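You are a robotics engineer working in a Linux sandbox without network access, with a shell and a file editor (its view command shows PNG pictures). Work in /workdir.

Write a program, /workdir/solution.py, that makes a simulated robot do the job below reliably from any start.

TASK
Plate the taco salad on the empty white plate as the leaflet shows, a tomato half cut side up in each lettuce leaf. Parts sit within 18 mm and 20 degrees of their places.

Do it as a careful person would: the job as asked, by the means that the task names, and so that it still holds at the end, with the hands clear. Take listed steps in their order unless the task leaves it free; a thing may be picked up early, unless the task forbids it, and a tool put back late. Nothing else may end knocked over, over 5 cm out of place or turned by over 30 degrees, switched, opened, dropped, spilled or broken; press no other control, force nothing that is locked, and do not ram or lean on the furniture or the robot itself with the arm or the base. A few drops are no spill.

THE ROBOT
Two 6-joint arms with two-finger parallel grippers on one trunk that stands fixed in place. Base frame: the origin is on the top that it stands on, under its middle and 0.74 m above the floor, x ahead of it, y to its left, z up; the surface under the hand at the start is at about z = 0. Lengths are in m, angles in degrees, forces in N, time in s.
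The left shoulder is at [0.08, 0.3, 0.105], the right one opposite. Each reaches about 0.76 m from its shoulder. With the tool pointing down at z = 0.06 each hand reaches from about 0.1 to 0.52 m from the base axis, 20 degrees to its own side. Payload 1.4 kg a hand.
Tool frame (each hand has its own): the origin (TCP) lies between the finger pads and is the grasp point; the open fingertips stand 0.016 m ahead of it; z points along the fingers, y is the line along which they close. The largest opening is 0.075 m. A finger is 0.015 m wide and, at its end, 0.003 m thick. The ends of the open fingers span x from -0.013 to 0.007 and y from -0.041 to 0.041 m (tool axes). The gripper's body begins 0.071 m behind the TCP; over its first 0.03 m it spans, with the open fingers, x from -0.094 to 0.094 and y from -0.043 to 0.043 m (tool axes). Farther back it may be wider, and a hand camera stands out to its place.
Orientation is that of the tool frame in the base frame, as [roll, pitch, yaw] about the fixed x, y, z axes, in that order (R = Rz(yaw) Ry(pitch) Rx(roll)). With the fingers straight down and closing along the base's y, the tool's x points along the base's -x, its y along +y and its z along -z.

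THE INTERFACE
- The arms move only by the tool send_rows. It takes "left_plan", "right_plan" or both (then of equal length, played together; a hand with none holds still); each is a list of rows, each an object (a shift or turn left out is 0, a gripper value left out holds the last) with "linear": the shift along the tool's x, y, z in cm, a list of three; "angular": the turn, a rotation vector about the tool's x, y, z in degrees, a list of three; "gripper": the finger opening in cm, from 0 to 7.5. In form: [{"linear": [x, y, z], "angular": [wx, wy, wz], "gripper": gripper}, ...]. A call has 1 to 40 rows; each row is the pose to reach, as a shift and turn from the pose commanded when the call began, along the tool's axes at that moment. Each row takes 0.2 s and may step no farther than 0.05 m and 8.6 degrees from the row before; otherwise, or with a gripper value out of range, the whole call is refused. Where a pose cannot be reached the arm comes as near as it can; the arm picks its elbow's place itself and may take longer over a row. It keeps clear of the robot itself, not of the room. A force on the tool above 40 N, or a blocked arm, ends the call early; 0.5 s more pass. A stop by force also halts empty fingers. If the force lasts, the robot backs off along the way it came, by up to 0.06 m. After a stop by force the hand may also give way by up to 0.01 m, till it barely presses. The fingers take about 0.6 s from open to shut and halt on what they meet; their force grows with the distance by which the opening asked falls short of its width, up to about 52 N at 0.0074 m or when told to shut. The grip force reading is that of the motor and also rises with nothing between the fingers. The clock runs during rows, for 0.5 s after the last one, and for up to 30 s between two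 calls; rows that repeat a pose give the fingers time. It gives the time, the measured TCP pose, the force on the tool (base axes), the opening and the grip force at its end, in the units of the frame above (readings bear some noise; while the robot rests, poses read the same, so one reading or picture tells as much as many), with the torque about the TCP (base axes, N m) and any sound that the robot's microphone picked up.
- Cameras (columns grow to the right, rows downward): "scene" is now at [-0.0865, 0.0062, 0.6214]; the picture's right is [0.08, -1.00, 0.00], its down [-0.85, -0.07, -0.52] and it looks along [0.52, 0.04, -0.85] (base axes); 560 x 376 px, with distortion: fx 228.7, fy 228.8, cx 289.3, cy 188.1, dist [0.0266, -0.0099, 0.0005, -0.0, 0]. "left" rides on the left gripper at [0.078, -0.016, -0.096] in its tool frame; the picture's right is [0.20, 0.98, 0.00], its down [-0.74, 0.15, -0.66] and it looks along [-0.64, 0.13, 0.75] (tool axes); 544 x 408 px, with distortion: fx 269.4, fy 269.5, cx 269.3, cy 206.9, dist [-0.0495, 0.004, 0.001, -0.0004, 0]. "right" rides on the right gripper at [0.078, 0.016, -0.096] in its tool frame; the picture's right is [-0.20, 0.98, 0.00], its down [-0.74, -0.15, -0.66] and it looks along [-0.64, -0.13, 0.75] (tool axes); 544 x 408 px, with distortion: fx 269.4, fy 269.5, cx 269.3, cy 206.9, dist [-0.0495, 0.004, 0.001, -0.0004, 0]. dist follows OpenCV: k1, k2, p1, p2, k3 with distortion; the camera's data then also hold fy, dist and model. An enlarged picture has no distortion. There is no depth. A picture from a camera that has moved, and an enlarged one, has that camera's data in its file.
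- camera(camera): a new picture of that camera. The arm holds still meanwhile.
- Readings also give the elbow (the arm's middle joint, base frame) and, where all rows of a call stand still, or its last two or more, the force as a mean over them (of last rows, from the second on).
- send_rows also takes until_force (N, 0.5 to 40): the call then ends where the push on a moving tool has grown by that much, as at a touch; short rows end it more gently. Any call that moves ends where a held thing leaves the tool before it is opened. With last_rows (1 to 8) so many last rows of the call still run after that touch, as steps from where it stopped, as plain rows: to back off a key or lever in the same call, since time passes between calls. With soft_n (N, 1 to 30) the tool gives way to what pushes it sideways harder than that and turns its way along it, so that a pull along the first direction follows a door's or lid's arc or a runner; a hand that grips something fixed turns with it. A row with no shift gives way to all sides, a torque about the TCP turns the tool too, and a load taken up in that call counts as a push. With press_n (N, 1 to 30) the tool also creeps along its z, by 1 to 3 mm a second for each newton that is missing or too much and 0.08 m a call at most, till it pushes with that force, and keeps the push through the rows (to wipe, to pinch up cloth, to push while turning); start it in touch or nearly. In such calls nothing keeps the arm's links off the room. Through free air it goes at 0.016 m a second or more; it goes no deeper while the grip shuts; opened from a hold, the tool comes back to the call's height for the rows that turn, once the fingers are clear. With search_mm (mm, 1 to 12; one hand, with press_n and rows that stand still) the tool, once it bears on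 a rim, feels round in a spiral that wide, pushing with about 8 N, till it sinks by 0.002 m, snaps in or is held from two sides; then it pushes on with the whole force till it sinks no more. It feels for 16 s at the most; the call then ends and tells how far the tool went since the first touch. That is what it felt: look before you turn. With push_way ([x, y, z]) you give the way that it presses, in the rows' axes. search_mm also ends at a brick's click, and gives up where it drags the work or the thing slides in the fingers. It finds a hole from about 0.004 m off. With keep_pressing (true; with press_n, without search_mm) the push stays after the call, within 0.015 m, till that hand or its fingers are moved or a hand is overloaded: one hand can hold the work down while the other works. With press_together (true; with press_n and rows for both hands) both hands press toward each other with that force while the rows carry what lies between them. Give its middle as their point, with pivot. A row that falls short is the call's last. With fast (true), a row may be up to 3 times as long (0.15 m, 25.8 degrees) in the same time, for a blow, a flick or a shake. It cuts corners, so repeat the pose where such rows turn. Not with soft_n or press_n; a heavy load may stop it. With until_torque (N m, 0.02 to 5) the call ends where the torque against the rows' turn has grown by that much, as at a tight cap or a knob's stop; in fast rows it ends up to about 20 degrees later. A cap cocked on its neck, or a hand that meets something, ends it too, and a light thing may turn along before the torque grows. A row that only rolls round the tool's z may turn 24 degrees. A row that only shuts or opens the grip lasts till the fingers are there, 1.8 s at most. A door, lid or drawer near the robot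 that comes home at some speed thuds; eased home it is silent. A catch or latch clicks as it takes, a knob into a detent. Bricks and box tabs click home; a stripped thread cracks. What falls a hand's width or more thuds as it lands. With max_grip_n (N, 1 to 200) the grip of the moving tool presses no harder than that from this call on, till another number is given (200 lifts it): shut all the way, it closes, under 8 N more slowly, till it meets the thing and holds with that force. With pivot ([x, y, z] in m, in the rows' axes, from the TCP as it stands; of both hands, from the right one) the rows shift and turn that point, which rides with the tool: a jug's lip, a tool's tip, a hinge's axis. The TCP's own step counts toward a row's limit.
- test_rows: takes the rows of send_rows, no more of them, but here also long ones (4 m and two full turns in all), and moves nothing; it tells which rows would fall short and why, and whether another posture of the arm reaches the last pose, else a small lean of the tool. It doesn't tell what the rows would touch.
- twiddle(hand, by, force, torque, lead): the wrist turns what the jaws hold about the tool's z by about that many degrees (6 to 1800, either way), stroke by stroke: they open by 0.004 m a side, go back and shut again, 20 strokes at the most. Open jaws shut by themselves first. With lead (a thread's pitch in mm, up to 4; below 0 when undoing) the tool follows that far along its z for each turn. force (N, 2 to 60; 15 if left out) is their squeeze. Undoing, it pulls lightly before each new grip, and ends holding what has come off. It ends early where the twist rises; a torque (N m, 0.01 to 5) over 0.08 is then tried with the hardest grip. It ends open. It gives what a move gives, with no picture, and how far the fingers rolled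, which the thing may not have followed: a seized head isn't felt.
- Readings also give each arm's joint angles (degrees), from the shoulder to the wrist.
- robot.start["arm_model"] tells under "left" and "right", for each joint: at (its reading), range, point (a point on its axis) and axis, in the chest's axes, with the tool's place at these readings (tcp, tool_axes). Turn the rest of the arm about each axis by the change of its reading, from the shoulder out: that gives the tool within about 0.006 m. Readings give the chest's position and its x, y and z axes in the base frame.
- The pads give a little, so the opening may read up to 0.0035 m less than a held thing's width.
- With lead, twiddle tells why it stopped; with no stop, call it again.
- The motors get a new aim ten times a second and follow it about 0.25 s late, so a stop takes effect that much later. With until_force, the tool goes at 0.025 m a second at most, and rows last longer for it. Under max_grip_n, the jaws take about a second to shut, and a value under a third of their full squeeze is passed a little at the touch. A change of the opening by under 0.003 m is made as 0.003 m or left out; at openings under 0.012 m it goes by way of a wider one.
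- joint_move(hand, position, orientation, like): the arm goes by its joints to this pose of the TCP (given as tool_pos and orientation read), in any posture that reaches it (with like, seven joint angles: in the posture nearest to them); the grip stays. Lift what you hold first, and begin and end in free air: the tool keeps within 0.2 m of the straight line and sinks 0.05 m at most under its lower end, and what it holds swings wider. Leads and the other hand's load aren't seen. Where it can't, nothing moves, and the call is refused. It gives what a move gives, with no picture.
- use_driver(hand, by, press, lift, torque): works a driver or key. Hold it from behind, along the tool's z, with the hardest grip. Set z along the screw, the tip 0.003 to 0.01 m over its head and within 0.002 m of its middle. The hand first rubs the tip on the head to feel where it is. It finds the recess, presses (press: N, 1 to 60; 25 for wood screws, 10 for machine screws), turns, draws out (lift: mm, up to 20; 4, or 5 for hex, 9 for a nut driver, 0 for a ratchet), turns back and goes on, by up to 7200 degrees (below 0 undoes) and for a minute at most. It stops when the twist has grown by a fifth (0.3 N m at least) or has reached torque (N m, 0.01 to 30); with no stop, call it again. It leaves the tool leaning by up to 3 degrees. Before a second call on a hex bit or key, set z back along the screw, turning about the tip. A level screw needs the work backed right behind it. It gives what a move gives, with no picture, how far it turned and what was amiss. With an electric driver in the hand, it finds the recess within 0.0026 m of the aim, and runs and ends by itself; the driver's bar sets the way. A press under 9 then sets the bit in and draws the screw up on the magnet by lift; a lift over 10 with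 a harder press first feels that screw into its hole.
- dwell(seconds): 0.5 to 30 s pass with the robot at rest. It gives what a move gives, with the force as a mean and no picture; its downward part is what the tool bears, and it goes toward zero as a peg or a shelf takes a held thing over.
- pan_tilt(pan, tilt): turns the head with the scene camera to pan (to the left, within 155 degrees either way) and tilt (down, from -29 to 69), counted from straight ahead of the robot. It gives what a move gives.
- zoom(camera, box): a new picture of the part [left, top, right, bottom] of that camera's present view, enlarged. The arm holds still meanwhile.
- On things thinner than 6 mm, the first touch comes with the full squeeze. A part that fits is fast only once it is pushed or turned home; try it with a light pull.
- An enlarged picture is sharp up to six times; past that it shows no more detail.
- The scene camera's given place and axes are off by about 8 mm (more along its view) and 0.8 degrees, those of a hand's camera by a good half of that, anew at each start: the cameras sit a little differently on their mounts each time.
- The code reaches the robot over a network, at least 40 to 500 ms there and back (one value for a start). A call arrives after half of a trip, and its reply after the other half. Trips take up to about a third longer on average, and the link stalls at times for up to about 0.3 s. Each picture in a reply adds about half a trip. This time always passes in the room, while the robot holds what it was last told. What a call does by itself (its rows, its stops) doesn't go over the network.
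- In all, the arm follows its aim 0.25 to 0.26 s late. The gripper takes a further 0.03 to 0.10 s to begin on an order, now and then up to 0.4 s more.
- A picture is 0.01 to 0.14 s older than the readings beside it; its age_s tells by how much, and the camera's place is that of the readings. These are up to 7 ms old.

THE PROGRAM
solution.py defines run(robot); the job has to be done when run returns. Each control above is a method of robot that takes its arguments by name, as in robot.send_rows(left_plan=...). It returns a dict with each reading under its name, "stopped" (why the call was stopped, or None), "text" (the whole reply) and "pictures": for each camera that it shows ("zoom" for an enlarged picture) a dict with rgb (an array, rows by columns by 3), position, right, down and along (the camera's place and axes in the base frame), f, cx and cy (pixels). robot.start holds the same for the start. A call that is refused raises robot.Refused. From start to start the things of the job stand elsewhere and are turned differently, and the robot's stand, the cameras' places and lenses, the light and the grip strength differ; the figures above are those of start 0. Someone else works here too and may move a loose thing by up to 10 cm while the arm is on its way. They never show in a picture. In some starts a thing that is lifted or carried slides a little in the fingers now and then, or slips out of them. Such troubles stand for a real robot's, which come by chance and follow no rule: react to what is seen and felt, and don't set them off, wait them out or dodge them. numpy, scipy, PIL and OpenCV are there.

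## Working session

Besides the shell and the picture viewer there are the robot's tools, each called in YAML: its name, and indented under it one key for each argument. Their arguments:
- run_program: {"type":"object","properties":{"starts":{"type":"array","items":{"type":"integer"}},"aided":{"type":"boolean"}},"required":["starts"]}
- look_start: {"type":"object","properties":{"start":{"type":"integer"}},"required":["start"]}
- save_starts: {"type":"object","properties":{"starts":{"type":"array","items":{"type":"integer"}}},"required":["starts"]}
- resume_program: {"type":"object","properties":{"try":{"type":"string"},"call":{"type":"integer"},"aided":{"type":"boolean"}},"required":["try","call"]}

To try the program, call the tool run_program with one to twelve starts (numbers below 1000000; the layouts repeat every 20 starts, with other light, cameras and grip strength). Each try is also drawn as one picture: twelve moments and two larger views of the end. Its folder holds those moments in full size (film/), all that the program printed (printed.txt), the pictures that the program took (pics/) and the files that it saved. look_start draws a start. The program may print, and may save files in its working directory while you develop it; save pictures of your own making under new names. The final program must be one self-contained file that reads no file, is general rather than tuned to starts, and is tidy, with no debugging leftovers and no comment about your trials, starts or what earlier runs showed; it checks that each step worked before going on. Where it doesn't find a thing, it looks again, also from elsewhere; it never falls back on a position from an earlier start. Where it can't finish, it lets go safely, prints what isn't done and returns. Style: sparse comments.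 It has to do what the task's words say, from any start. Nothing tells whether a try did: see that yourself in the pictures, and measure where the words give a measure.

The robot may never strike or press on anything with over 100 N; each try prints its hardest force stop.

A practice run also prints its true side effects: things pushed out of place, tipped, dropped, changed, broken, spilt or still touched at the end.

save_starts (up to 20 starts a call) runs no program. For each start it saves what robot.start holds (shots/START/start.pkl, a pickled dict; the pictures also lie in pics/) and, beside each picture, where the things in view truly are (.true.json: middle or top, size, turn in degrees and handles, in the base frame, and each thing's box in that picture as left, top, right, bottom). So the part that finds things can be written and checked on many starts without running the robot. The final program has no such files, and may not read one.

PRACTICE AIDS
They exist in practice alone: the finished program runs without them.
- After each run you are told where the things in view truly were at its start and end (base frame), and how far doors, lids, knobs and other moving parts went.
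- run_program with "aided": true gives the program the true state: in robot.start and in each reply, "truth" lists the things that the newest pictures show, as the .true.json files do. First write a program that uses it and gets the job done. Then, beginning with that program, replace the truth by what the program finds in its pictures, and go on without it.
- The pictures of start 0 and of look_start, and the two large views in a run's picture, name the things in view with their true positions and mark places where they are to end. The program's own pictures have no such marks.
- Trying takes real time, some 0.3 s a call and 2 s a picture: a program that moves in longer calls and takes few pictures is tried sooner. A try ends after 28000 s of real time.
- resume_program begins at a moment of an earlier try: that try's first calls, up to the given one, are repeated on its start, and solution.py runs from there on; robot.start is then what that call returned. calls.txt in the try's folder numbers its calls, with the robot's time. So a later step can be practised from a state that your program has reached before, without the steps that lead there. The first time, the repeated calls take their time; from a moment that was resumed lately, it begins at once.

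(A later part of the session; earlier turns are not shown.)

```bash
cd /workdir; cat src/e_table.py src/f_plan.py
```

```text
# --------------------------------------------------------------- the table

STOCK = {'bowl': 1, 'salsa': 1, 'sour cream': 1, 'leaf': 3, 'lime': 2, 'tomato': 3}
SEEDS = {'bowl': ('green', 300, 0.04), 'salsa': ('ripe', 350, 0.03), 'sour cream': ('blue', 100, 0.027),
         'leaf': ('leafy', 700, 0.018), 'lime': ('leafy', 300, 0.016), 'tomato': ('scarlet', 130, 0.015)}
TIPPING = {'bowl': 0.08, 'salsa': 0.08, 'sour cream': 0.08, 'leaf': 0.12, 'lime': 0.15, 'tomato': 0.4}
TILES = [[(0, 1), (0, -1), (-0.7, -1), (-0.7, 1), (-1, 0)], [(0, -2), (0, 2), (-1, -2), (-1, 2), (1, -1.5), (1, 1.5)]]
LEAF_FLOOR = 0.003


class Part:
    def __init__(self, kind, T, doubt=0.0):
        self.kind, self.T, self.doubt, self.stops = kind, T, doubt, 0
        self.seen, self.verdict = None, (0.0, 0.0)  #D

    @property
    def points(self):
        return apply(self.T, SHAPES[self.kind])

    def surroundings(self, margin):
        return np.vstack([self.points + step for step in ring(margin, 0, count=4)])


def tipping_cost(kind, tilt):
    usual = tilt / TIPPING[kind]
    if kind == 'tomato':
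        return np.interp(tilt / DEG, (0, 58, 75, 160, 175), (0, 0.02, 0.15, 0.15, 0.06))
    return 0.008 * np.minimum(usual, 4) + (0 if kind == 'lime' else 0.05 * np.maximum(usual - 4, 0) ** 2)


def mirrored(T, eye):
    """The other pose of a tomato half that has the same outline: its cut face turned toward the eye, or away."""
    face = apply(T, 0.008 * UP)
    sight = (face - eye) / np.linalg.norm(face - eye)
    axis = T[:3, 2] - 2 * (T[:3, 2] @ sight) * sight
    other = pose(rot(swing(axis)), face - 0.008 * axis)
    rise = Part('tomato', other).points[:, 2].min() - Part('tomato', T).points[:, 2].min()
    return shifted(other, -rise * sight / sight[2])


def holds(leaf, T):
    return leaf.kind == 'leaf' and np.linalg.norm(apply(inv(leaf.T), T[:3, 3])[:2] / (0.036, 0.018)) < 1


def resting(kind, T, level):
    """The poses T, raised or lowered till the part stands on this level."""
    return shifted(T, np.multiply.outer(level - apply(T, SHAPES[kind])[..., 2].min(-1), UP))


class Table:
    """What is known of the things on the table."""

    def __init__(self, head):
        self.head, self.parts = head, []
        self.plate = self.leaflet = self.facing = None

    @property
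    def layout(self):
        return pose(rot_z(self.facing), self.plate)

    def on_plate(self, T):
        return gap(T, pose(p=self.plate)) < 0.135

    def missing(self):
        return [kind for kind, count in STOCK.items() if sum(part.kind == kind for part in self.parts) < count]

    def level(self, matcher, kind, T):
        """The height of what a part stands on, and how unsure that is."""
        if self.on_plate(T):
            return FLOOR + LEAF_FLOOR * (kind == 'tomato' and any(holds(part, T) for part in self.parts)), 0.002
        if kind in ('bowl', 'salsa', 'sour cream'):
            return 0.004, 0.004
        around = apply(T, SHAPES[kind] * [1.3, 1.3, 0]) * [1, 1, 0]
        pale = (matcher.at('white', pose(), around) > 0).sum()
        wood = (matcher.at('wood', pose(), around) > 0).sum()
        return (BOARD if pale > 2 * wood else 0.0), (0.002 if min(pale, wood) < 0.1 * (pale + wood) else 0.004)

    def fit(self, matcher, kind, T, reach, lean=np.eye(3)):
        """The pose of a standing part near T, and the verdict on it. It has this lean unless another fits far better."""
        eye = matcher.view.T[:3, 3]
        matcher.hide([part for part in self.parts if not holds(part, T) and not holds(Part(kind, T), part.T)
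                      and 0.03 < gap(part.T, T) < 0.16
                      and np.linalg.norm(part.T[:3, 3] - eye) < np.linalg.norm(T[:3, 3] - eye)])
        start = T

        def cost(poses):
            rise = apply(poses, SHAPES[kind][::3])[..., 2].min(1) - level
            astray = np.linalg.norm(poses[:, :2, 3] - start[:2, 3], axis=1) / (2 * reach)
            return (matcher.misfit(kind, poses) + 0.02 * (rise / unsure) ** 2 + 0.01 * astray ** 2
                    + tipping_cost(kind, tilt_of(poses)))

        tip = TIPPING[kind]
        level, unsure = self.level(matcher, kind, T)
        if reach > 0.008:
            grid = shifted(T, np.mgrid[-7:8, -7:8, :1].reshape(3, -1).T * reach / 3)
            T = grid[(cost(grid) - 0.4 * matcher.in_sight(kind, grid)).argmin()]
        T = search(cost, T, [0.005, 0.005, 0.002, tip, tip, 0.2], 12)
        if kind == 'bowl':
            turned = T @ pose(rot_z(np.arange(48) * 7.5 * DEG))
            T = turned[cost(turned).argmin()]
        level, unsure = self.level(matcher, kind, T)
        guesses = [T, mirrored(T, eye)] if kind == 'tomato' and tilt_of(T) > 0.4 else [T]
        fits = np.array([search(cost, guess, [0.002, 0.002, 0.002, tip / 2, tip / 2, 0.05], 10) for guess in guesses])
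        tipped = fits[cost(fits).argmin()]
        plain = pose(lean @ rot_z(yaw_of(tipped)), tipped[:3, 3])
        plain = search(cost, resting(kind, plain, level), [0.003, 0.003, 0.002, 0, 0, 0.08], 9)
        costs = cost(np.array([plain, tipped]))
        self.gain = costs[0] - costs[1], tilt_of(tipped)  #D
        T = plain if costs[0] < costs[1] + (0.11 if kind == 'leaf' else 0.07) else tipped
        return T, matcher.verdict(kind, T)

    def track(self, matcher, part, reach, close=False):
        """Finds a known part again near where it was. Tells whether it is there; None if the view doesn't show."""
        matcher.hide([])
        if matcher.in_sight(part.kind, part.T) < 0.3:
            return None
        keep_lean = close and part.kind != 'tomato'
        T, verdict = self.fit(matcher, part.kind, part.T, reach, rot(swing(part.T[:3, 2]) * keep_lean))
        share, expected = matcher.in_sight(part.kind, T), matcher.in_sight(part.kind, part.T)
        part.verdict = verdict, share  #D
        if verdict < 1 and (share > 0.75 or share > 0.45 and (close or gap(T, part.T) > 0.008)):
            part.T = T
            return True
        gone = expected > 0.3 and matcher.verdict(part.kind, part.T) > 1.6 and (verdict > 1.3 or share < 0.3)
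        return False if gone else None

    def possible(self, spot):
        ahead, aside, _ = apply(inv(self.leaflet), spot)
        return (ahead < 0 or abs(aside) > 0.26) and 0.06 < np.linalg.norm(spot[:2]) < 0.9 and spot[0] > -0.05

    def detect(self, matchers):
        """Adds the missing parts that show in these views, keeping the best matches of each kind."""
        for kind in self.missing():
            known = len(self.parts)
            room = STOCK[kind] - sum(part.kind == kind for part in self.parts)
            for matcher in matchers * 2 if kind in ('leaf', 'lime', 'tomato') else matchers:
                for spots in self.unexplained(matcher, kind):
                    self.try_at(matcher, kind, spots)
            self.parts[known:] = sorted(self.parts[known:], key=lambda part: part.doubt)[:room]

    def unexplained(self, matcher, kind):
        """For each patch of this kind's colour that no known part covers, its middle and its thickest spot."""
        name, least, height = SEEDS[kind]
        mask = filled(grown(matcher.masks[name], 0.001 * matcher.scale))
        for part in self.parts:
            if part.kind != 'leaf' or kind != 'tomato':
                mask &= ~grown(matcher.view.cover(part.points), 0.003 * matcher.scale)
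        for blob in blobs(mask, least * 1e-6 * matcher.scale ** 2):
            thickest = np.unravel_index(depth_inside(blob).argmax(), blob.shape)[::-1]
            spots = matcher.view.on_level([np.argwhere(blob).mean(0)[::-1], thickest], height)
            if self.possible(spots[0]) and (kind, thickest) not in matcher.tried:
                matcher.tried.add((kind, thickest))
                yield spots

    def try_at(self, matcher, kind, spots):
        turns = rot_z(np.arange(24) * 15 * DEG)
        if kind == 'tomato':
            turns = np.concatenate([turns[::2] @ rot([tip, 0, 0]) for tip in (0.0, 0.8, 1.6, 3.0)])
        offsets = np.vstack([ring(radius, 0, count=8) for radius in (0.001, 0.006, 0.013, 0.025)])
        if kind == 'bowl':
            spots = spots - 0.007 * UP
        poses = pose(turns[:, None, None], spots[:, None] + offsets).reshape(-1, 4, 4)
        poses = resting(kind, poses, 0.005)
        matcher.hide([])
        scores = matcher.misfit(kind, poses)
        if scores.min() < 0.85:
            T, verdict = self.fit(matcher, kind, poses[scores.argmin()], 0.005)
            log('  try', kind, T[:3, 3] * 1e3, round(scores.min(), 2), round(verdict, 2), round(matcher.in_sight(kind, T), 2), level=2)  #D
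            whole = (np.abs(matcher.view.project(Part(kind, T).points) / matcher.view.size - 0.5) < 0.5).all()
            if verdict < 0.9 and whole and matcher.in_sight(kind, T) > 0.3:
                twins = [part for part in self.parts if gap(part.T, T) < 0.02 and (kind, part.kind) != ('tomato', 'leaf')]
                if not twins:
                    self.parts.append(Part(kind, T, verdict))
                    self.parts[-1].verdict = verdict, 1  #D
                elif twins[0].kind == kind and verdict < twins[0].doubt:
                    twins[0].T, twins[0].doubt = T, verdict

    def follow_plate(self, view):
        """Takes the plate's place from this view, and with it that of what lies on it. Gives how far it has moved."""
        plate = find_plate(view)
        if plate is None:
            return 0.0
        moved = np.linalg.norm(plate - self.plate)
        for part in self.parts:
            if moved > 0.006 and self.on_plate(part.T):
                part.T = shifted(part.T, plate - self.plate)
        self.plate = plate
        return moved

    def survey(self):
        """Looks at all parts from the head, and searches the table for those that aren't where they were."""
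        self.follow_plate(self.head.look())
        waiting = sorted(self.parts, key=lambda part: part.T[0, 3])
        centres, matchers = [self.plate], []
        while centres:
            centre = centres.pop()
            near = [part for part in waiting if gap(part.T, pose(p=centre)) < 0.2]
            points = [part.surroundings(0.03) for part in near]
            view = self.head.zoom(np.vstack(points + [ring(0.165, 0.02) + centre] * (centre is self.plate)))
            if centre is self.plate:
                self.follow_plate(view)
            matcher = Matcher(view, centre)
            for part in near:
                waiting.remove(part)
                if self.track(matcher, part, 0.005) is False:
                    log('  lost', part.kind, part.T[:3, 3] * 1e3, part.verdict)  #D
                    self.parts.remove(part)
            matchers.append(matcher)
            centres = [part.T[:3, 3] for part in waiting[:1]]
        for tiles in TILES:
            if self.missing():
                centres = apply(self.layout, np.array([[0.03 + 0.24 * ahead, 0.27 * aside, 0.02] for ahead, aside in tiles]))
                matchers += [Matcher(self.head.zoom(ring(0.2, 0) + centre), centre) for centre in centres]
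                self.detect(matchers)


# ---------------------------------------------------------------- planning

# The leaflet's steps: each part with its bearing from the plate's middle, counted from the far side.
STEPS = [[('bowl', None)],
         [('leaf', 0), ('leaf', 68), ('leaf', -68)],
         [('tomato', 0), ('tomato', 68), ('tomato', -68)],
         [('sour cream', -156), ('salsa', 156)],
         [('lime', 115), ('lime', -115)]]
CIRCLE = 0.091
FACING = {'bowl': -90 * DEG, 'leaf': 90 * DEG, 'lime': -90 * DEG}
PERIOD = {'bowl': 360 * DEG, 'leaf': 180 * DEG, 'lime': 360 * DEG}
FOOTPRINT = {'bowl': (0.059, 0.059), 'leaf': (0.0425, 0.023), 'lime': (0.023, 0.014), 'tomato': (0.0155, 0.0155),
             'salsa': (0.0225, 0.0225), 'sour cream': (0.0225, 0.0225)}
WIDTH = {'bowl': 0.007, 'leaf': 0.046, 'lime': 0.042, 'tomato': 0.031, 'salsa': 0.045, 'sour cream': 0.045}
# The least grip force, in N, at which a part counts as held.
SQUEEZE = {'bowl': 1.8, 'leaf': 1.6, 'lime': 2.0, 'tomato': 1.4, 'salsa': 3.5, 'sour cream': 3.5}
# How far a part may lean when it is set down, in degrees.
LEAN = {'bowl': 0, 'leaf': 12, 'lime': 8, 'tomato': 28, 'salsa': 3, 'sour cream': 3}
HAND_BALLS = np.array([[0, 0, 0, 0.025], [-0.004, 0, -0.06, 0.068], [0.071, 0, -0.1, 0.036], [-0.045, 0, -0.092, 0.081]])
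NEVER = 1e3


def grasps(kind):
    """Tool poses in the part's frame, by style and spin; those of one style differ by the part's symmetry."""
    def grasp(spin, roll, pitch, point, depth):
        R = rot_z(spin * DEG) @ rot([roll * DEG, 0, 0]) @ rot([0, pitch * DEG, 0]) @ DOWN
        return pose(R, point + R @ [0.002, 0, depth - 0.016])

    pitches = (-30, -20, -10, 0, 10, 20, 30)
    if kind == 'bowl':
        return np.array([[grasp(valley + side * 90, side * 26, pitch, heading(valley * DEG) * 0.0475 + 0.016 * UP, 0.008)]
                         for valley in np.arange(22.5, 360, 45) for side in (-1, 1) for pitch in (-12, 0, 12)])
    if kind == 'lime':
        return np.array([[grasp(spin, roll, pitch, np.array([0, -0.0045, -0.004]), 0.004)]
                         for spin in (-90, 90) for roll in (-5, 0, 5) for pitch in (-55, -45, *pitches, 45, 55)])
    if kind == 'leaf':
        return np.array([[grasp(spin, roll, pitch, 0.01 * UP, 0.013) for spin in (0, 180)]
                         for roll in (-8, 0, 8) for pitch in pitches])
    if kind == 'tomato':
        return np.array([[grasp(spin, roll, pitch, 0.007 * UP, 0.0095) for spin in range(0, 360, 15)]
                         for roll in (-10, 0, 10) for pitch in (-50, -40, *pitches, 40, 50)])
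    return np.array([[grasp(spin, roll, pitch, 0.005 * UP, 0.011) for spin in range(0, 360, 15)]
                     for roll in (-4, 0, 4) for pitch in pitches])


GRASPS = {kind: grasps(kind) for kind in STOCK}


def canted(tools, bowl):
    """The tool poses, leaned away from the bowl about the fingertips till its wall jams between the fingers."""
    tips = tools @ pose(p=0.016 * UP)
    out = (tips - bowl.T)[..., :3, 3] * [1, 1, 0]
    out /= np.linalg.norm(out, axis=-1, keepdims=True)
    angle = 16 * DEG + np.maximum(0, -out @ bowl.T[:3, 2])
    turn = rot(np.cross(UP, out) * angle[..., None])
    return pose(turn @ tips[..., :3, :3], tips[..., :3, 3]) @ pose(p=-0.016 * UP)


class Planner:
    """Chooses grasps and set-down poses that the arms reach with room to spare."""

    def __init__(self, table, arms):
        self.table, self.arms = table, arms
        self.failed = []

    def avoid(self, arm, tool, cost):
        self.failed.append((arm, tool, cost))

    def body_room(self, tools):
        """Roughly how far the hand stays from the head's post and the arms' feet."""
        balls, rooms = apply(tools, HAND_BALLS[:, :3]), []
        for start, way, radius in [(np.zeros(3), np.array([-0.16, 0, 0.6]), 0.03),
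                                   *((arm.chain.base, 0.098 * UP, 0.062) for arm in self.arms)]:
            share = np.clip((balls - start) @ way / (way @ way), 0, 1)
            rooms.append(np.linalg.norm(balls - start - share[..., None] * way, axis=-1) - radius - HAND_BALLS[:, 3])
        return np.min(rooms, (0, -1))

    def wall_room(self, tools):
        """How far the hand stays from the wall behind the leaflet."""
        ahead = apply(inv(self.table.leaflet) @ tools, np.array([[-0.048, 0, -0.16], [0.0, 0, -0.06]]))[..., 0]
        return SHEET[2, 0] - 0.115 - ahead.max(-1)

    def way(self, arm, goal):
        """Poses that lead high over the table and round the post to this one, drawn in if the wall may be near."""
        stops = [shifted(T, UP * max(0, 0.125 - T[2, 3])) for T in (arm.tool, goal)]
        if self.table.leaflet is None or self.wall_room(arm.between(*stops)).min() < 0.01:
            bearings = [np.arctan2(*(T[:3, 3] - arm.chain.base)[1::-1]) for T in stops]
            stops[1:1] = [arm.folded(arm.outward * max(arm.outward * bearing, -1.0)) for bearing in bearings]
        for i in range(len(stops) - 1, 0, -1):
            leg = arm.between(stops[i - 1], stops[i])
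            room = self.body_room(leg)
            if room.min() < min(0.02, room[0] - 0.004, room[-1] - 0.004) and abs(leg[room.argmin(), 1, 3]) < 0.2:
                stops.insert(i, shifted(leg[room.argmin()], [0.04 - room.min(), 0, 0]))
        return [*stops, goal]

    def clearance(self, points, part, around):
        """How far these sets of points stay from all but this part; around is the pose that it has or gets."""
        table = self.table
        x, y, z = np.moveaxis(apply(inv(table.leaflet), points), -1, 0)
        least = np.maximum(0.48 * z - 0.88 * x - 0.012, np.abs(y) - 0.22)
        out = np.linalg.norm(points[..., :2] - table.plate[:2], axis=-1)
        least = np.minimum(least, np.maximum(np.abs(out - 0.142) - 0.004, z - 0.022))
        for other in table.parts:
            if other is not part and gap(other.T, around) < 0.26:
                a, b = FOOTPRINT[other.kind]
                x, y, _ = np.moveaxis((points - other.T[:3, 3]) @ rot_z(yaw_of(other.T)), -1, 0)
                size = np.hypot(x / a, y / b) + 1e-6
                aside = (size - 1) * size / (np.hypot(x / a ** 2, y / b ** 2) + 1e-6)
                if part and part.kind == 'tomato' and holds(other, around):
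                    aside = np.abs(aside) - 0.002
                least = np.minimum(least, np.maximum(aside, z - other.points[:, 2].max()))
        return least.min(-1)

    def hand_room(self, tools, opening, part, around):
        points = np.vstack([finger_points(opening, -1), finger_points(opening, 1), BODY])
        points = apply(tools, np.vstack([points, points[:80:2] - 0.025 * UP]))
        return np.minimum(self.clearance(points, part, around), points[:, 80:80 + len(BODY), 2].min(1) - 0.015)

    def costs(self, arm, tools, extra, opening, part, around, level, wanted):
        """The cost of each tool pose, from its reach, its tilt and the room round the hand."""
        slack = arm.slack(tools)[1]
        tips = apply(tools, np.array([[x, side * opening / 2, 0.016] for x in (-0.006, 0.005) for side in (-1, 1)]))
        cost = (extra + (np.arccos(-tools[:, 2, 2].clip(-1, 1)) / (22 * DEG)) ** 2 + NEVER * (slack < 0)
                + np.maximum(0, 1 - slack / (6 * DEG)) ** 2
                + (np.maximum(0, 0.012 - np.minimum(self.body_room(tools), self.wall_room(tools))) / 0.007) ** 2
                + (np.maximum(0, level + 0.003 - tips[..., 2].min(1)) / 0.002) ** 2)
        order = np.argsort(cost)
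        cost[order[600:]] += NEVER
        order = order[cost[order] < NEVER]
        if len(order):
            room = self.hand_room(tools[order], opening, part, around)
            cost[order] += (np.maximum(0, wanted - room) / 0.0025) ** 2
        return cost

    def set_down(self, arm, part, grasp, target, free, keep=None):
        """The cheapest way to stand the part on the target with this grasp: its cost and the tool's pose."""
        kind, width, lean = part.kind, WIDTH[part.kind], LEAN[part.kind]
        period = 15 * DEG if free or kind not in PERIOD else PERIOD[kind]
        spins = wrap(np.arange(round(2 * np.pi / period)) * period)
        leans = np.vstack([[0, 0, 0], *(ring(lean * DEG * share, 0, count=8) for share in (0.5, 1) if lean)])
        nudges = np.zeros((1, 3))
        if kind in ('leaf', 'lime') and not free:
            nudges = np.vstack([nudges, ring(0.0035, 0, count=8)]) @ target[:3, :3].T
        level = apply(target, SHAPES[kind])[:, 2].min()
        poses = resting(kind, pose(rot(leans) @ (target[:3, :3] @ rot_z(spins))[:, None], target[:3, 3]), level)
        poses = shifted(poses[:, :, None], nudges)
        extra = ((kind in ('bowl', 'lime')) * np.sqrt(np.abs(spins))[:, None, None]
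                 + 1.5 * (np.linalg.norm(leans, axis=1)[:, None] / (max(lean, 1) * DEG)) ** 2
                 + 0.7 * nudges.any(1)).ravel()
        tools = poses.reshape(-1, 4, 4) @ grasp
        cost = self.costs(arm, tools, extra + turn_from(keep, tools), width + 0.007, part, target, level, 0.005)
        return cost.min(), tools[cost.argmin()]

    def transfer(self, arm, part, target, free=False, keep=None):
        """The cheapest way for this arm to bring the part to the target: its cost and the tool's pose at the pick."""
        styles = GRASPS[part.kind]
        tools = (part.T @ styles).reshape(-1, 4, 4)
        extra = turn_from(keep, tools) + sum(cost * np.exp(-(turn_from(T, tools) / 0.35) ** 2)
                                             for which, T, cost in self.failed if which is arm and gap(T, part.T) < 0.07)
        setting = WIDTH[part.kind] + 0.011, part, part.T, part.points[:, 2].min(), 0.006
        if part.kind == 'bowl':
            over_lettuce = styles[:, 0, 0, 3] > 0
            extra = extra + over_lettuce + self.costs(arm, canted(tools, part), -4, *setting)
        picks = self.costs(arm, tools, extra, *setting).reshape(styles.shape[:2])
        best = (NEVER, None)
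        for style in np.argsort(picks.min(1)):
            if picks[style].min() < best[0]:
                grasp = styles[style, picks[style].argmin()]
                cost = picks[style].min() + self.set_down(arm, part, grasp, target, free)[0]
                if cost < best[0]:
                    best = (cost, part.T @ grasp)
        return best

    def halfway(self, part, target):
        """A free spot that both arms reach, before the plate or on it."""
        table = self.table
        grid = np.array([[x, y, 0.0] for x in np.arange(-0.3, 0.11, 0.015) for y in np.arange(-0.15, 0.151, 0.015)])
        size, out = max(FOOTPRINT[part.kind]), np.linalg.norm(grid, axis=1)
        keep = (out < 0.125 - min(FOOTPRINT[part.kind]) - 0.005) | (out > 0.15 + size) & (grid[:, 0] < 0)
        spots, on_plate = apply(table.layout, grid[keep]), out[keep] < 0.13
        room = np.array([min([gap(other.T, pose(p=spot)) - max(FOOTPRINT[other.kind]) for other in table.parts
                              if other is not part] + [np.linalg.norm(spot) - 0.08]) for spot in spots])
        far = np.max([np.abs(np.linalg.norm(spots - arm.chain.base, axis=1) - 0.32) for arm in self.arms], 0)
        cost = (far / 0.08) ** 2 + (np.maximum(0, size + 0.03 - room) / 0.015) ** 2 + 1.0 * on_plate
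        best = cost.argmin()
        return resting(part.kind, pose(target[:3, :3], spots[best]), FLOOR * on_plate[best])

    def route(self, arm, part, start, end):
        """Poses that carry the part low, and round the bowl, from above one tool pose to above another."""
        grasp = inv(part.T) @ start
        stops = [start, end]
        for bowl in (other for other in self.table.parts if other.kind == 'bowl' and other is not part):
            direct = arm.between(start, end)
            if np.linalg.norm(direct[:, :2, 3] - bowl.T[:2, 3], axis=1).min() < 0.08:
                ways = np.array([start[:2, 3], end[:2, 3], arm.chain.base[:2]]) - bowl.T[:2, 3]
                way = [1, 1, 0.2] @ (ways / np.linalg.norm(ways, axis=1, keepdims=True))
                stops.insert(1, pose(direct[40, :3, :3], bowl.T[:3, 3] + 0.13 * np.r_[way / np.linalg.norm(way), 0]))
        shape = apply(inv(grasp), SHAPES[part.kind][::4])
        for height in (0.042, 0.057, 0.08):
            raised = [shifted(T, UP * (height - apply(T, shape)[:, 2].min())) for T in stops]
            path = arm.leaned(np.concatenate([arm.between(A, B)[2::3] for A, B in zip(raised, raised[1:])]))
            if all(min(self.clearance(apply(T, shape), part, T), self.hand_room(T[None], arm.width, part, T)[0]) > 0.007
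                   for T in shifted(path, -0.011 * UP)):
                break
        return raised
```

```bash
cd /workdir; head -c 29000 src/g_main.py
```

```text
# ----------------------------------------------------------------- the job

MOST_TRIES = 5


def name_of(place):
    kind, bearing = place
    return kind if bearing is None else f'{kind} at {bearing} degrees'


class Cook:
    def __init__(self, robot):
        self.robot = robot
        self.head = Head(robot)
        self.arms = [Arm(robot, side) for side in ('left', 'right')]
        self.table = Table(self.head)
        self.planner = Planner(self.table, self.arms)
        self.tries = {place: 0 for step in STEPS for place in step}
        self.passed = set()

    def park(self):
        """Swings the arms aside, out of the head's sight and out of each other's way."""
        for arm in self.arms:
            for _ in range(3):
                if not arm.parked:
                    arm.parked = arm.move(*self.planner.way(arm, arm.folded(arm.outward * 110 * DEG, 0.28)), grip=0.075)
                if not arm.parked:
                    front = arm.folded(-arm.outward * 0.7, 0.25)
                    arm.move(shifted(arm.tool, 0.3 * (front - arm.tool)[:3, 3] * [1, 1, 0]), speed=0.08)
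            if not arm.parked:
                raise Trouble(f'the {arm.side} arm is blocked')

    def find_setting(self):
        """Finds the plate and the leaflet."""
        table = self.table
        for pan, tilt in ((8, 54), (-20, 50), (35, 50), (8, 40)):
            self.robot.pan_tilt(pan=pan, tilt=tilt)
            view = self.head.look()
            table.plate = find_plate(view)
            table.leaflet = None if table.plate is None else find_leaflet(view, table.plate)
            if table.leaflet is not None:
                self.head.white = plate_colour(view, table.plate)
                return
        raise Trouble('the plate or the leaflet was not found')

    def view_plate(self, arm):
        """Views of the plate from the hand and from the head, taken while the plate stood still."""
        table = self.table
        for _ in range(4):
            x, y, _ = table.plate - arm.chain.base
            shots = []
            for roll, back, height in ((-1.2, 0.07, 0.1), (0.0, 0.08, 0.11), (1.2, 0.07, 0.1), (0.3, 0.075, 0.075)):
                yaw = np.arctan2(y, x) + roll * arm.outward
                tool = pose(rot_z(yaw) @ DOWN, table.plate - back * heading(yaw) + height * UP)
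                arm.move(*(self.planner.way(arm, tool) if arm.parked else [tool]))
                shots.append((arm.look(), arm.read))
            self.park()
            moved = table.follow_plate(self.head.look())
            overview = self.head.zoom(ring(0.17, 0.02) + table.plate)
            if max(moved, table.follow_plate(overview)) < 0.008:
                arm.white = np.mean([plate_colour(view, table.plate) for view, _ in shots], 0)
                return arm, shots, overview
        raise Trouble('the plate does not stand still')

    def prepare(self):
        table = self.table
        self.park()
        self.find_setting()
        calibrate(self.head, [self.view_plate(arm) for arm in self.arms])
        table.follow_plate(self.head.look())
        found = find_leaflet(self.head.view, table.plate)
        table.leaflet = table.leaflet if found is None else found
        table.facing = table_direction(self.head.view, yaw_of(table.leaflet))
        log('facing', table.facing / DEG, round(yaw_of(table.leaflet) / DEG, 1), 'plate', table.plate * 1e3)  #D

    def search_by_hand(self, kind):
        """Looks over the table from the hands, for a part that the head doesn't see."""
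        table, planner = self.table, self.planner
        for arm in self.arms:
            side = arm.outward
            to_plate = arm.chain.azimuth(pose(DOWN, table.plate))
            for azimuth, out in ((to_plate, 0.42), (to_plate, 0.2), (-1.2 * side, 0.2), (-0.3 * side, 0.25),
                                 (-0.2 * side, 0.42), (0.3 * side, 0.4), (0.4 * side, 0.2), (1.1 * side, 0.2)):
                tool = arm.leaned(pose(rot_z(azimuth) @ DOWN, arm.chain.base + out * heading(azimuth) + 0.13 * UP))
                room = min(planner.hand_room(tool[None], 0.075, None, tool)[0], planner.wall_room(tool))
                if kind in table.missing() and room > 0.02:
                    arm.move(*planner.way(arm, tool))
                    table.detect([Matcher(arm.look(), tool[:3, 3] * [1, 1, 0])])
            self.park()

    def target(self, place):
        """The pose that the leaflet shows for this place; a tomato's is the middle of the leaf that lies there."""
        kind, bearing = place
        angle = (bearing or 0) * DEG
        out = 0 if bearing is None else CIRCLE
        T = self.table.layout @ pose(rot_z(angle + FACING.get(kind, 0)), out * heading(angle))
        leaf = self.occupant(('leaf', bearing), 1.5) if kind == 'tomato' else None
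        if leaf:
            return resting(kind, pose(T[:3, :3], leaf.T[:3, 3]), FLOOR + LEAF_FLOOR)
        return resting(kind, T, FLOOR)

    def fault(self, part, place):
        """How far the part is from this place, as a share of what is allowed."""
        target = self.target(place)
        turn = wrap(yaw_of(part.T) - yaw_of(target), PERIOD[part.kind]) if part.kind in PERIOD else 0.0
        return max(gap(part.T, target) / 0.018, abs(turn) / (20 * DEG), tilt_of(part.T) / (32 * DEG))

    def occupant(self, place, leeway=None):
        leeway = leeway or (0.82 if place in self.passed or self.tries[place] > 1.9 else 0.62)
        return next((part for part in self.table.parts
                     if part.kind == place[0] and self.fault(part, place) < leeway), None)

    def open_places(self):
        """The places still to be filled in the first step that has any."""
        self.passed |= {place for place in self.tries if self.occupant(place)}
        for step in STEPS:
            places = [place for place in step if not self.occupant(place) and self.tries[place] < MOST_TRIES]
            if places:
                return places
        return []

    def choose(self, places):
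        """The next move: the place, the part, the arm, and the spot to stop at if it can't go straight there."""
        table, transfer = self.table, self.planner.transfer
        settled = [self.occupant(place, None if tries < MOST_TRIES else 2) for place, tries in self.tries.items()]
        pairs = [(place, part, self.target(place)) for place in places for part in table.parts
                 if part.kind == place[0] and part not in settled]
        pairs = ([pair for pair in pairs if gap(pair[1].T, pair[2]) < 0.04]
                 or [pair for pair in pairs if table.on_plate(pair[1].T)] or pairs)
        options = [(transfer(arm, part, target)[0] + 8 * gap(part.T, target), place, part, arm, None)
                   for place, part, target in pairs for arm in self.arms]
        direct = min((option[0] for option in options), default=0)
        for part, (place, _, target) in {pair[1]: pair for pair in pairs}.items():
            if direct > (NEVER if part.stops else 6) and part.stops < 4:
                spot = self.planner.halfway(part, target)
                options += [(transfer(arm, part, spot, True)[0] + 4.5 + 8 * gap(part.T, target), place, part, arm, spot)
                            for arm in self.arms]
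        log('options', [(round(o[0], 1), o[1][1], o[3].side[0], o[4] is not None) for o in sorted(options, key=lambda o: o[0])[:2]])  #D
        return min(options, key=lambda option: option[0])[1:] if options else None

    def grasp_in_reach(self, arm, part, target, free, keep):
        """The cheapest tool pose on the part at which the arm stays clear of the robot."""
        planner = self.planner
        for _ in range(5):
            cost, tool = planner.transfer(arm, part, target, free, keep)
            if cost > 80:
                planner.failed = [(which, T, min(weight, 10)) for which, T, weight in planner.failed]
                break
            if planner.body_room(tool) > 0.04 or arm.reaches(*self.way_above(arm, tool), tool):
                return tool
            log('  refused', round(cost, 1), round(self.planner.body_room(tool) * 1e3))  #D
            planner.avoid(arm, tool, 100)
        raise Trouble(f'no grasp on the {part.kind} is in reach')

    def way_above(self, arm, tool):
        above = shifted(tool, 0.06 * UP)
        if arm.parked:
            return self.planner.way(arm, above)
        return [shifted(arm.tool, 0.02 * UP), shifted(above, 0.02 * UP), above]

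    def hover(self, arm, part, tool):
        """Looks at the part from above this tool pose, and corrects the hand's reckoning by it."""
        if not arm.move(*self.way_above(arm, tool)):
            self.planner.avoid(arm, tool, 20)
            raise Trouble(f'the hand did not get above the {part.kind}')
        before = part.T
        matcher = Matcher(arm.look(part.surroundings(0.04)), part.T[:3, 3])
        seen = self.table.track(matcher, part, 0.012, close=True)
        log('  hover', part.kind, seen, part.verdict, 'shift', (part.T - before)[:3, 3] * 1e3, 'z', round(part.points[:, 2].min() * 1e3, 1), 'tilt', round(tilt_of(part.T) / DEG), truth_of(part))  #D
        keep_view('hover', matcher.view, part, before, arm)  #D
        if seen is False:
            self.table.parts.remove(part)
        if seen is False or seen is None and not self.table.on_plate(part.T):
            self.planner.avoid(arm, tool, 3)
            raise Trouble(f'the {part.kind} is not where it was')
        error = (before - part.T)[:3, 3] * [1, 1, 0]
        arm.correct(error)
        part.T = shifted(part.T, error)

    def plan_pick(self, arm, part, target, free):
        """The tool's pose and opening for the grasp, checked by the hand's camera."""
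        tool = self.grasp_in_reach(arm, part, target, free, None)
        for _ in range(3):
            self.hover(arm, part, tool)
            planned, tool = tool, self.grasp_in_reach(arm, part, target, free, tool)
            if gap(tool, arm.tool) < 0.035 and turn_from(planned, tool) < 25 * DEG:
                width = WIDTH[part.kind]
                room = self.planner.hand_room(tool[None], width + 0.011, part, part.T)[0]
                return tool, width + (0.0092 if room < 0.004 else 2 * min(room + 0.002, 0.011))
        raise Trouble(f'the {part.kind} does not show clearly')

    def pick(self, arm, part, tool, opening):
        arm.move(shifted(tool, -0.04 * tool[:3, 2]), grip=opening, speed=0.1)
        there = arm.approach(tool, -0.02 * tool[:3, 2])
        if there and part.kind == 'bowl':
            hook(arm, part, tool)
        held = there and holding(arm, part)
        log('  shut', held, arm.width, arm.squeeze, 'tilt', slant(tool), 'opening', round(opening * 1e3), 'elbow', round(arm.chain.inverse(tool)[2] / DEG))  #D
        if not held:
            self.planner.avoid(arm, tool, 3)
            raise Trouble(f'the fingers missed the {part.kind}')

    def in_hand(self, arm, part, grasp, view):
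        """The grasp as the hand's camera shows it. Its distance from the camera is taken as known."""
        expected = arm.tool @ inv(grasp)
        matcher = Matcher(view, expected[:3, 3])
        sight = (expected - view.T)[:3, 3] / np.linalg.norm((expected - view.T)[:3, 3])
        loose = 0.12 if part.kind in PERIOD else 0.03

        def cost(poses):
            slid = (poses - expected)[:, :3, 3]
            return (matcher.misfit(part.kind, poses) + (slid @ sight / 0.006) ** 2
                    + 0.02 * np.log1p((slid ** 2).sum(1) / 0.003 ** 2) + 0.03 * (turn_from(expected, poses) / loose) ** 2)

        T = search(cost, expected, np.repeat([0.004, loose], 3))
        verdict = matcher.verdict(part.kind, T)
        log('  in hand', round(verdict, 2), arm.tool[:3, :3].T @ (T - expected)[:3, 3] * 1e3, np.degrees(arm.tool[:3, :3].T @ rotvec(T[:3, :3] @ expected[:3, :3].T)), arm.width, arm.squeeze, truth_of(Part(part.kind, T)))  #D
        keep_view('hand', view, Part(part.kind, T), expected, arm)  #D
        return inv(T) @ arm.tool if verdict < 1.1 else grasp

    def carry(self, arm, part, end):
        """Brings the part to above this tool pose."""
        grasp = inv(part.T) @ arm.tool
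        for speed in (0.15, 0.06):
            arrived = arm.move(*self.planner.route(arm, part, arm.tool, end), speed=speed)
            part.T = arm.tool @ inv(grasp)
            if not holding(arm, part):
                raise Trouble(f'the {part.kind} slipped')
            if arrived:
                return
        raise Trouble(f'the arm was stopped with the {part.kind}')

    def align(self, arm, view):
        """Corrects the hand's reckoning and its view by the plate's rim. Tells whether the rim is where it should be."""
        plate = self.table.plate
        ahead = (PLATE_RIM + plate)[(PLATE_RIM + plate - view.T[:3, 3]) @ view.T[:3, 2] > 0.04]
        due = np.isfinite(sample(woodiness(view), view.project(ahead))).sum() if len(ahead) else 0
        fits = [match_rim(view, plate, arm.tool[:3, 3], *settings)
                for settings in (((0.004, 0.012), (14, 7, 3)), ((0.008, 0.015), (30, 14, 7, 3)))]
        counts = [len(edges[0]) for edges, _ in fits]
        best = int(counts[1] > 1.2 * counts[0])
        error = fits[best][1][:3]
        log('  rim', counts, due, error * 1e3)  #D
        if counts[best] > max(18, 0.35 * due) and np.linalg.norm(error) < 0.03:
            arm.correct(error)
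            view.T = shifted(view.T, error)
            return True
        return due < 30

    def put(self, arm, part, target, free):
        grasp, tool = inv(part.T) @ arm.tool, None
        for _ in range(4):
            planned, (cost, tool) = tool, self.planner.set_down(arm, part, grasp, target, free, tool)
            log('  set down', round(cost, 1), 'tilt', slant(tool), 'lean', round(tilt_of(tool @ inv(grasp)) / DEG), 'off', ((tool @ inv(grasp)) - target)[:3, 3] * 1e3, 'elbow', round(arm.chain.inverse(tool)[2] / DEG), level=1 if planned is not None else 2)  #D
            if cost > 80:
                raise Trouble(f'there is no way to set the {part.kind} down')
            if planned is not None and gap(tool, arm.tool) < 0.025 and turn_from(planned, tool) < 20 * DEG:
                break
            self.carry(arm, part, tool)
            view = arm.look()
            grasp = self.in_hand(arm, part, grasp, view)
            view.blocked |= grown(view.cover(apply(arm.tool @ inv(grasp), SHAPES[part.kind])), 12)
            found = self.align(arm, view)
            part.T = arm.tool @ inv(grasp)
            if not found and not free:
                raise Trouble('the plate is not where it was')
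        self.lower(arm, part, shifted(tool, 0.001 * UP))
        part.T = resting(part.kind, levelled(part.T), apply(target, SHAPES[part.kind])[:, 2].min())
        self.let_go(arm)
        arm.move(shifted(arm.tool, 0.025 * UP), grip=0.075)
        view = arm.look()
        if self.align(arm, view):
            self.table.track(Matcher(view, part.T[:3, 3]), part, 0.005, close=True)
        log('  put', part.verdict, (part.T - target)[:3, 3] * 1e3, 'yaw', round(wrap(yaw_of(part.T) - yaw_of(target), np.pi) / DEG), 'tilt', round(tilt_of(part.T) / DEG), truth_of(part))  #D
        keep_view('put', view, part, target, arm)  #D

    def lower(self, arm, part, tool):
        """Comes down with the part onto this tool pose."""
        grasp = inv(part.T) @ arm.tool
        arm.move(shifted(tool, UP * (arm.tool[2, 3] - tool[2, 3])), speed=0.1)
        if not arm.approach(tool, 0.014 * UP) and holding(arm, part) and arm.tool[2, 3] > tool[2, 3] + 0.006:
            arm.approach(tool, 0.014 * UP)
        part.T = arm.tool @ inv(grasp)
        if holding(arm, part) and arm.tool[2, 3] > tool[2, 3] + 0.012:
            raise Trouble(f'the {part.kind} did not come down')

    def let_go(self, arm):
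        arm.grip(min(max(arm.width + 0.009, 0.016), 0.075))
        back = shifted(arm.tool, -0.025 * arm.tool[:3, 2])
        arm.move(back, shifted(back, 0.025 * UP), speed=0.08)

    def put_back(self, arm, part, start):
        """Returns a part that is still held to where it was taken from."""
        try:
            if holding(arm, part):
                self.carry(arm, part, start)
                self.lower(arm, part, shifted(start, 0.001 * UP))
        except Trouble as trouble:
            print(trouble)

    def bring(self, place, part, arm, spot):
        """Moves the part to its place, or to this spot on the way."""
        table, free = self.table, spot is not None
        target = spot if free else self.target(place)
        tool, opening = self.plan_pick(arm, part, target, free)
        if self.occupant(place) is part:
            return
        self.tries[place] += 0 if free else 0.6
        riders = [(other, inv(part.T) @ other.T) for other in table.parts
                  if other.kind == 'tomato' and holds(part, other.T)]
        start = None
        try:
            self.pick(arm, part, tool, opening)
            start = tool
            for rider, _ in riders:
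                table.parts.remove(rider)
            self.put(arm, part, target, free)
        except (Trouble, self.robot.Refused):
            if start is not None:
                self.put_back(arm, part, start)
            self.let_go(arm)
            raise
        finally:
            for rider, seat in riders * (start is not None):
                rider.T = part.T @ seat
                table.parts.append(rider)

    def work(self):
        self.prepare()
        for _ in range(50):
            self.park()
            self.table.survey()
            report(self)  #D
            places = self.open_places()
            if not places:
                return
            choice = self.choose(places)
            if choice is None:
                self.tries[places[0]] += 2
                self.search_by_hand(places[0][0])
                continue
            place, part, arm, spot = choice
            self.tries[place] += 0.4 if spot is None else 0.2
            part.stops += spot is not None
            try:
                self.bring(*choice)
            except (Trouble, self.robot.Refused) as trouble:
                print(f'{trouble}; looking again')
                arm.errors.clear()


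def hook(arm, bowl, tool):
    """Takes the brittle bowl without squeezing it: it hangs by its wall, jammed between the nearly shut fingers."""
    grasp = inv(bowl.T) @ tool
    arm.grip(0.0135)
    arm.grip(WIDTH['bowl'])
    log('  narrowed', arm.width, arm.squeeze)  #D
    for goal in (canted(tool, bowl), shifted(canted(tool, bowl), 0.022 * UP)):
        if not arm.move(goal, speed=0.04):
            arm.move(goal, speed=0.04)
        log('  canted', arm.width, arm.squeeze)  #D
    bowl.T = arm.tool @ inv(grasp)


def holding(arm, part):
    """Tells whether the fingers have the part, closing them on it first if need be."""
    if part.kind == 'bowl':
        return arm.squeeze > SQUEEZE['bowl']
    return arm.pinch(WIDTH[part.kind], SQUEEZE[part.kind])


def run(robot):
    robot = Spy(robot)  #D
    cook = Cook(robot)
    atexit.register(final, cook)  #D
    try:
        cook.work()
        undone = [name_of(place) for place in cook.tries if not cook.occupant(place, 1)]
        print('Not done: ' + ', '.join(undone) if undone else 'The taco salad is plated.')
    except (Trouble, robot.Refused) as trouble:
        print(f'The salad is not plated: {trouble}')
    with contextlib.suppress(Trouble, robot.Refused):
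        cook.park()
    final(cook)  #D
```

```bash
cd /workdir; cat dev/tr.sh; ls runs | tail -8; ls runs/064_start10; cat runs/064_start10/printed.txt | cut -c1-220 | tail -130
```

```text
#!/bin/sh
# tr.sh RUN [before] : log lines ahead of each trouble
grep -B${2:-5} "looking again\|STOP\|too hard" /workdir/runs/$1/log.txt | grep -v "^options" | sed -e 's/  */ /g' -e 's/\[ /[/g' | cut -c1-135
062_start12
063_start12
064_start1
064_start10
064_start12
064_start2
064_start34
064_start7
calls.pkl
calls.txt
film
film.png
log.txt
pics
printed.txt
solution.py
views.pkl
  STOP 61 stopped in row 4 (left hand): the held thing left the tool; the commanded pose is now the measured one
there is no way to set the bowl down; looking again
there is no way to set the bowl down; looking again
  STOP 111 stopped in row 11 (left hand): the held thing left the tool; the commanded pose is now the measured one
  STOP 112 stopped in row 3 (left hand): the held thing left the tool; the commanded pose is now the measured one
  STOP 121 stopped in row 3 (left hand): the held thing left the tool; the commanded pose is now the measured one
there is no way to set the bowl down; looking again
  STOP 139 stopped in row 1 (left hand): the held thing left the tool; the commanded pose is now the measured one
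  STOP 170 stopped in row 1 (right hand): the held thing left the tool; the commanded pose is now the measured one
  STOP 202 stopped in row 1 (left hand): the held thing left the tool; the commanded pose is now the measured one
  STOP 260 stopped in row 1 (left hand): the held thing left the tool; the commanded pose is now the measured one
  STOP 290 stopped in row 1 (right hand): the held thing left the tool; the commanded pose is now the measured one
  STOP 320 stopped in row 1 (right hand): the held thing left the tool; the commanded pose is now the measured one
  STOP 349 stopped in row 1 (right hand): the held thing left the tool; the commanded pose is now the measured one
  STOP 495 stopped in row 1 (right hand): the held thing left the tool; the commanded pose is now the measured one
  STOP 497 stopped in row 1 (right hand): the held thing left the tool; the commanded pose is now the measured one
  STOP 525 stopped in row 1 (left hand): the held thing left the tool; the commanded pose is now the measured one
The taco salad is plated.
FINAL tries {('bowl', None): 4.0} cpu 52
SCORE bow6/0 lea8/-3 lea7/-1 lea3/0 tom11 tom8 tom1 sou2 sal6 lim6/7 lim2/-8
```

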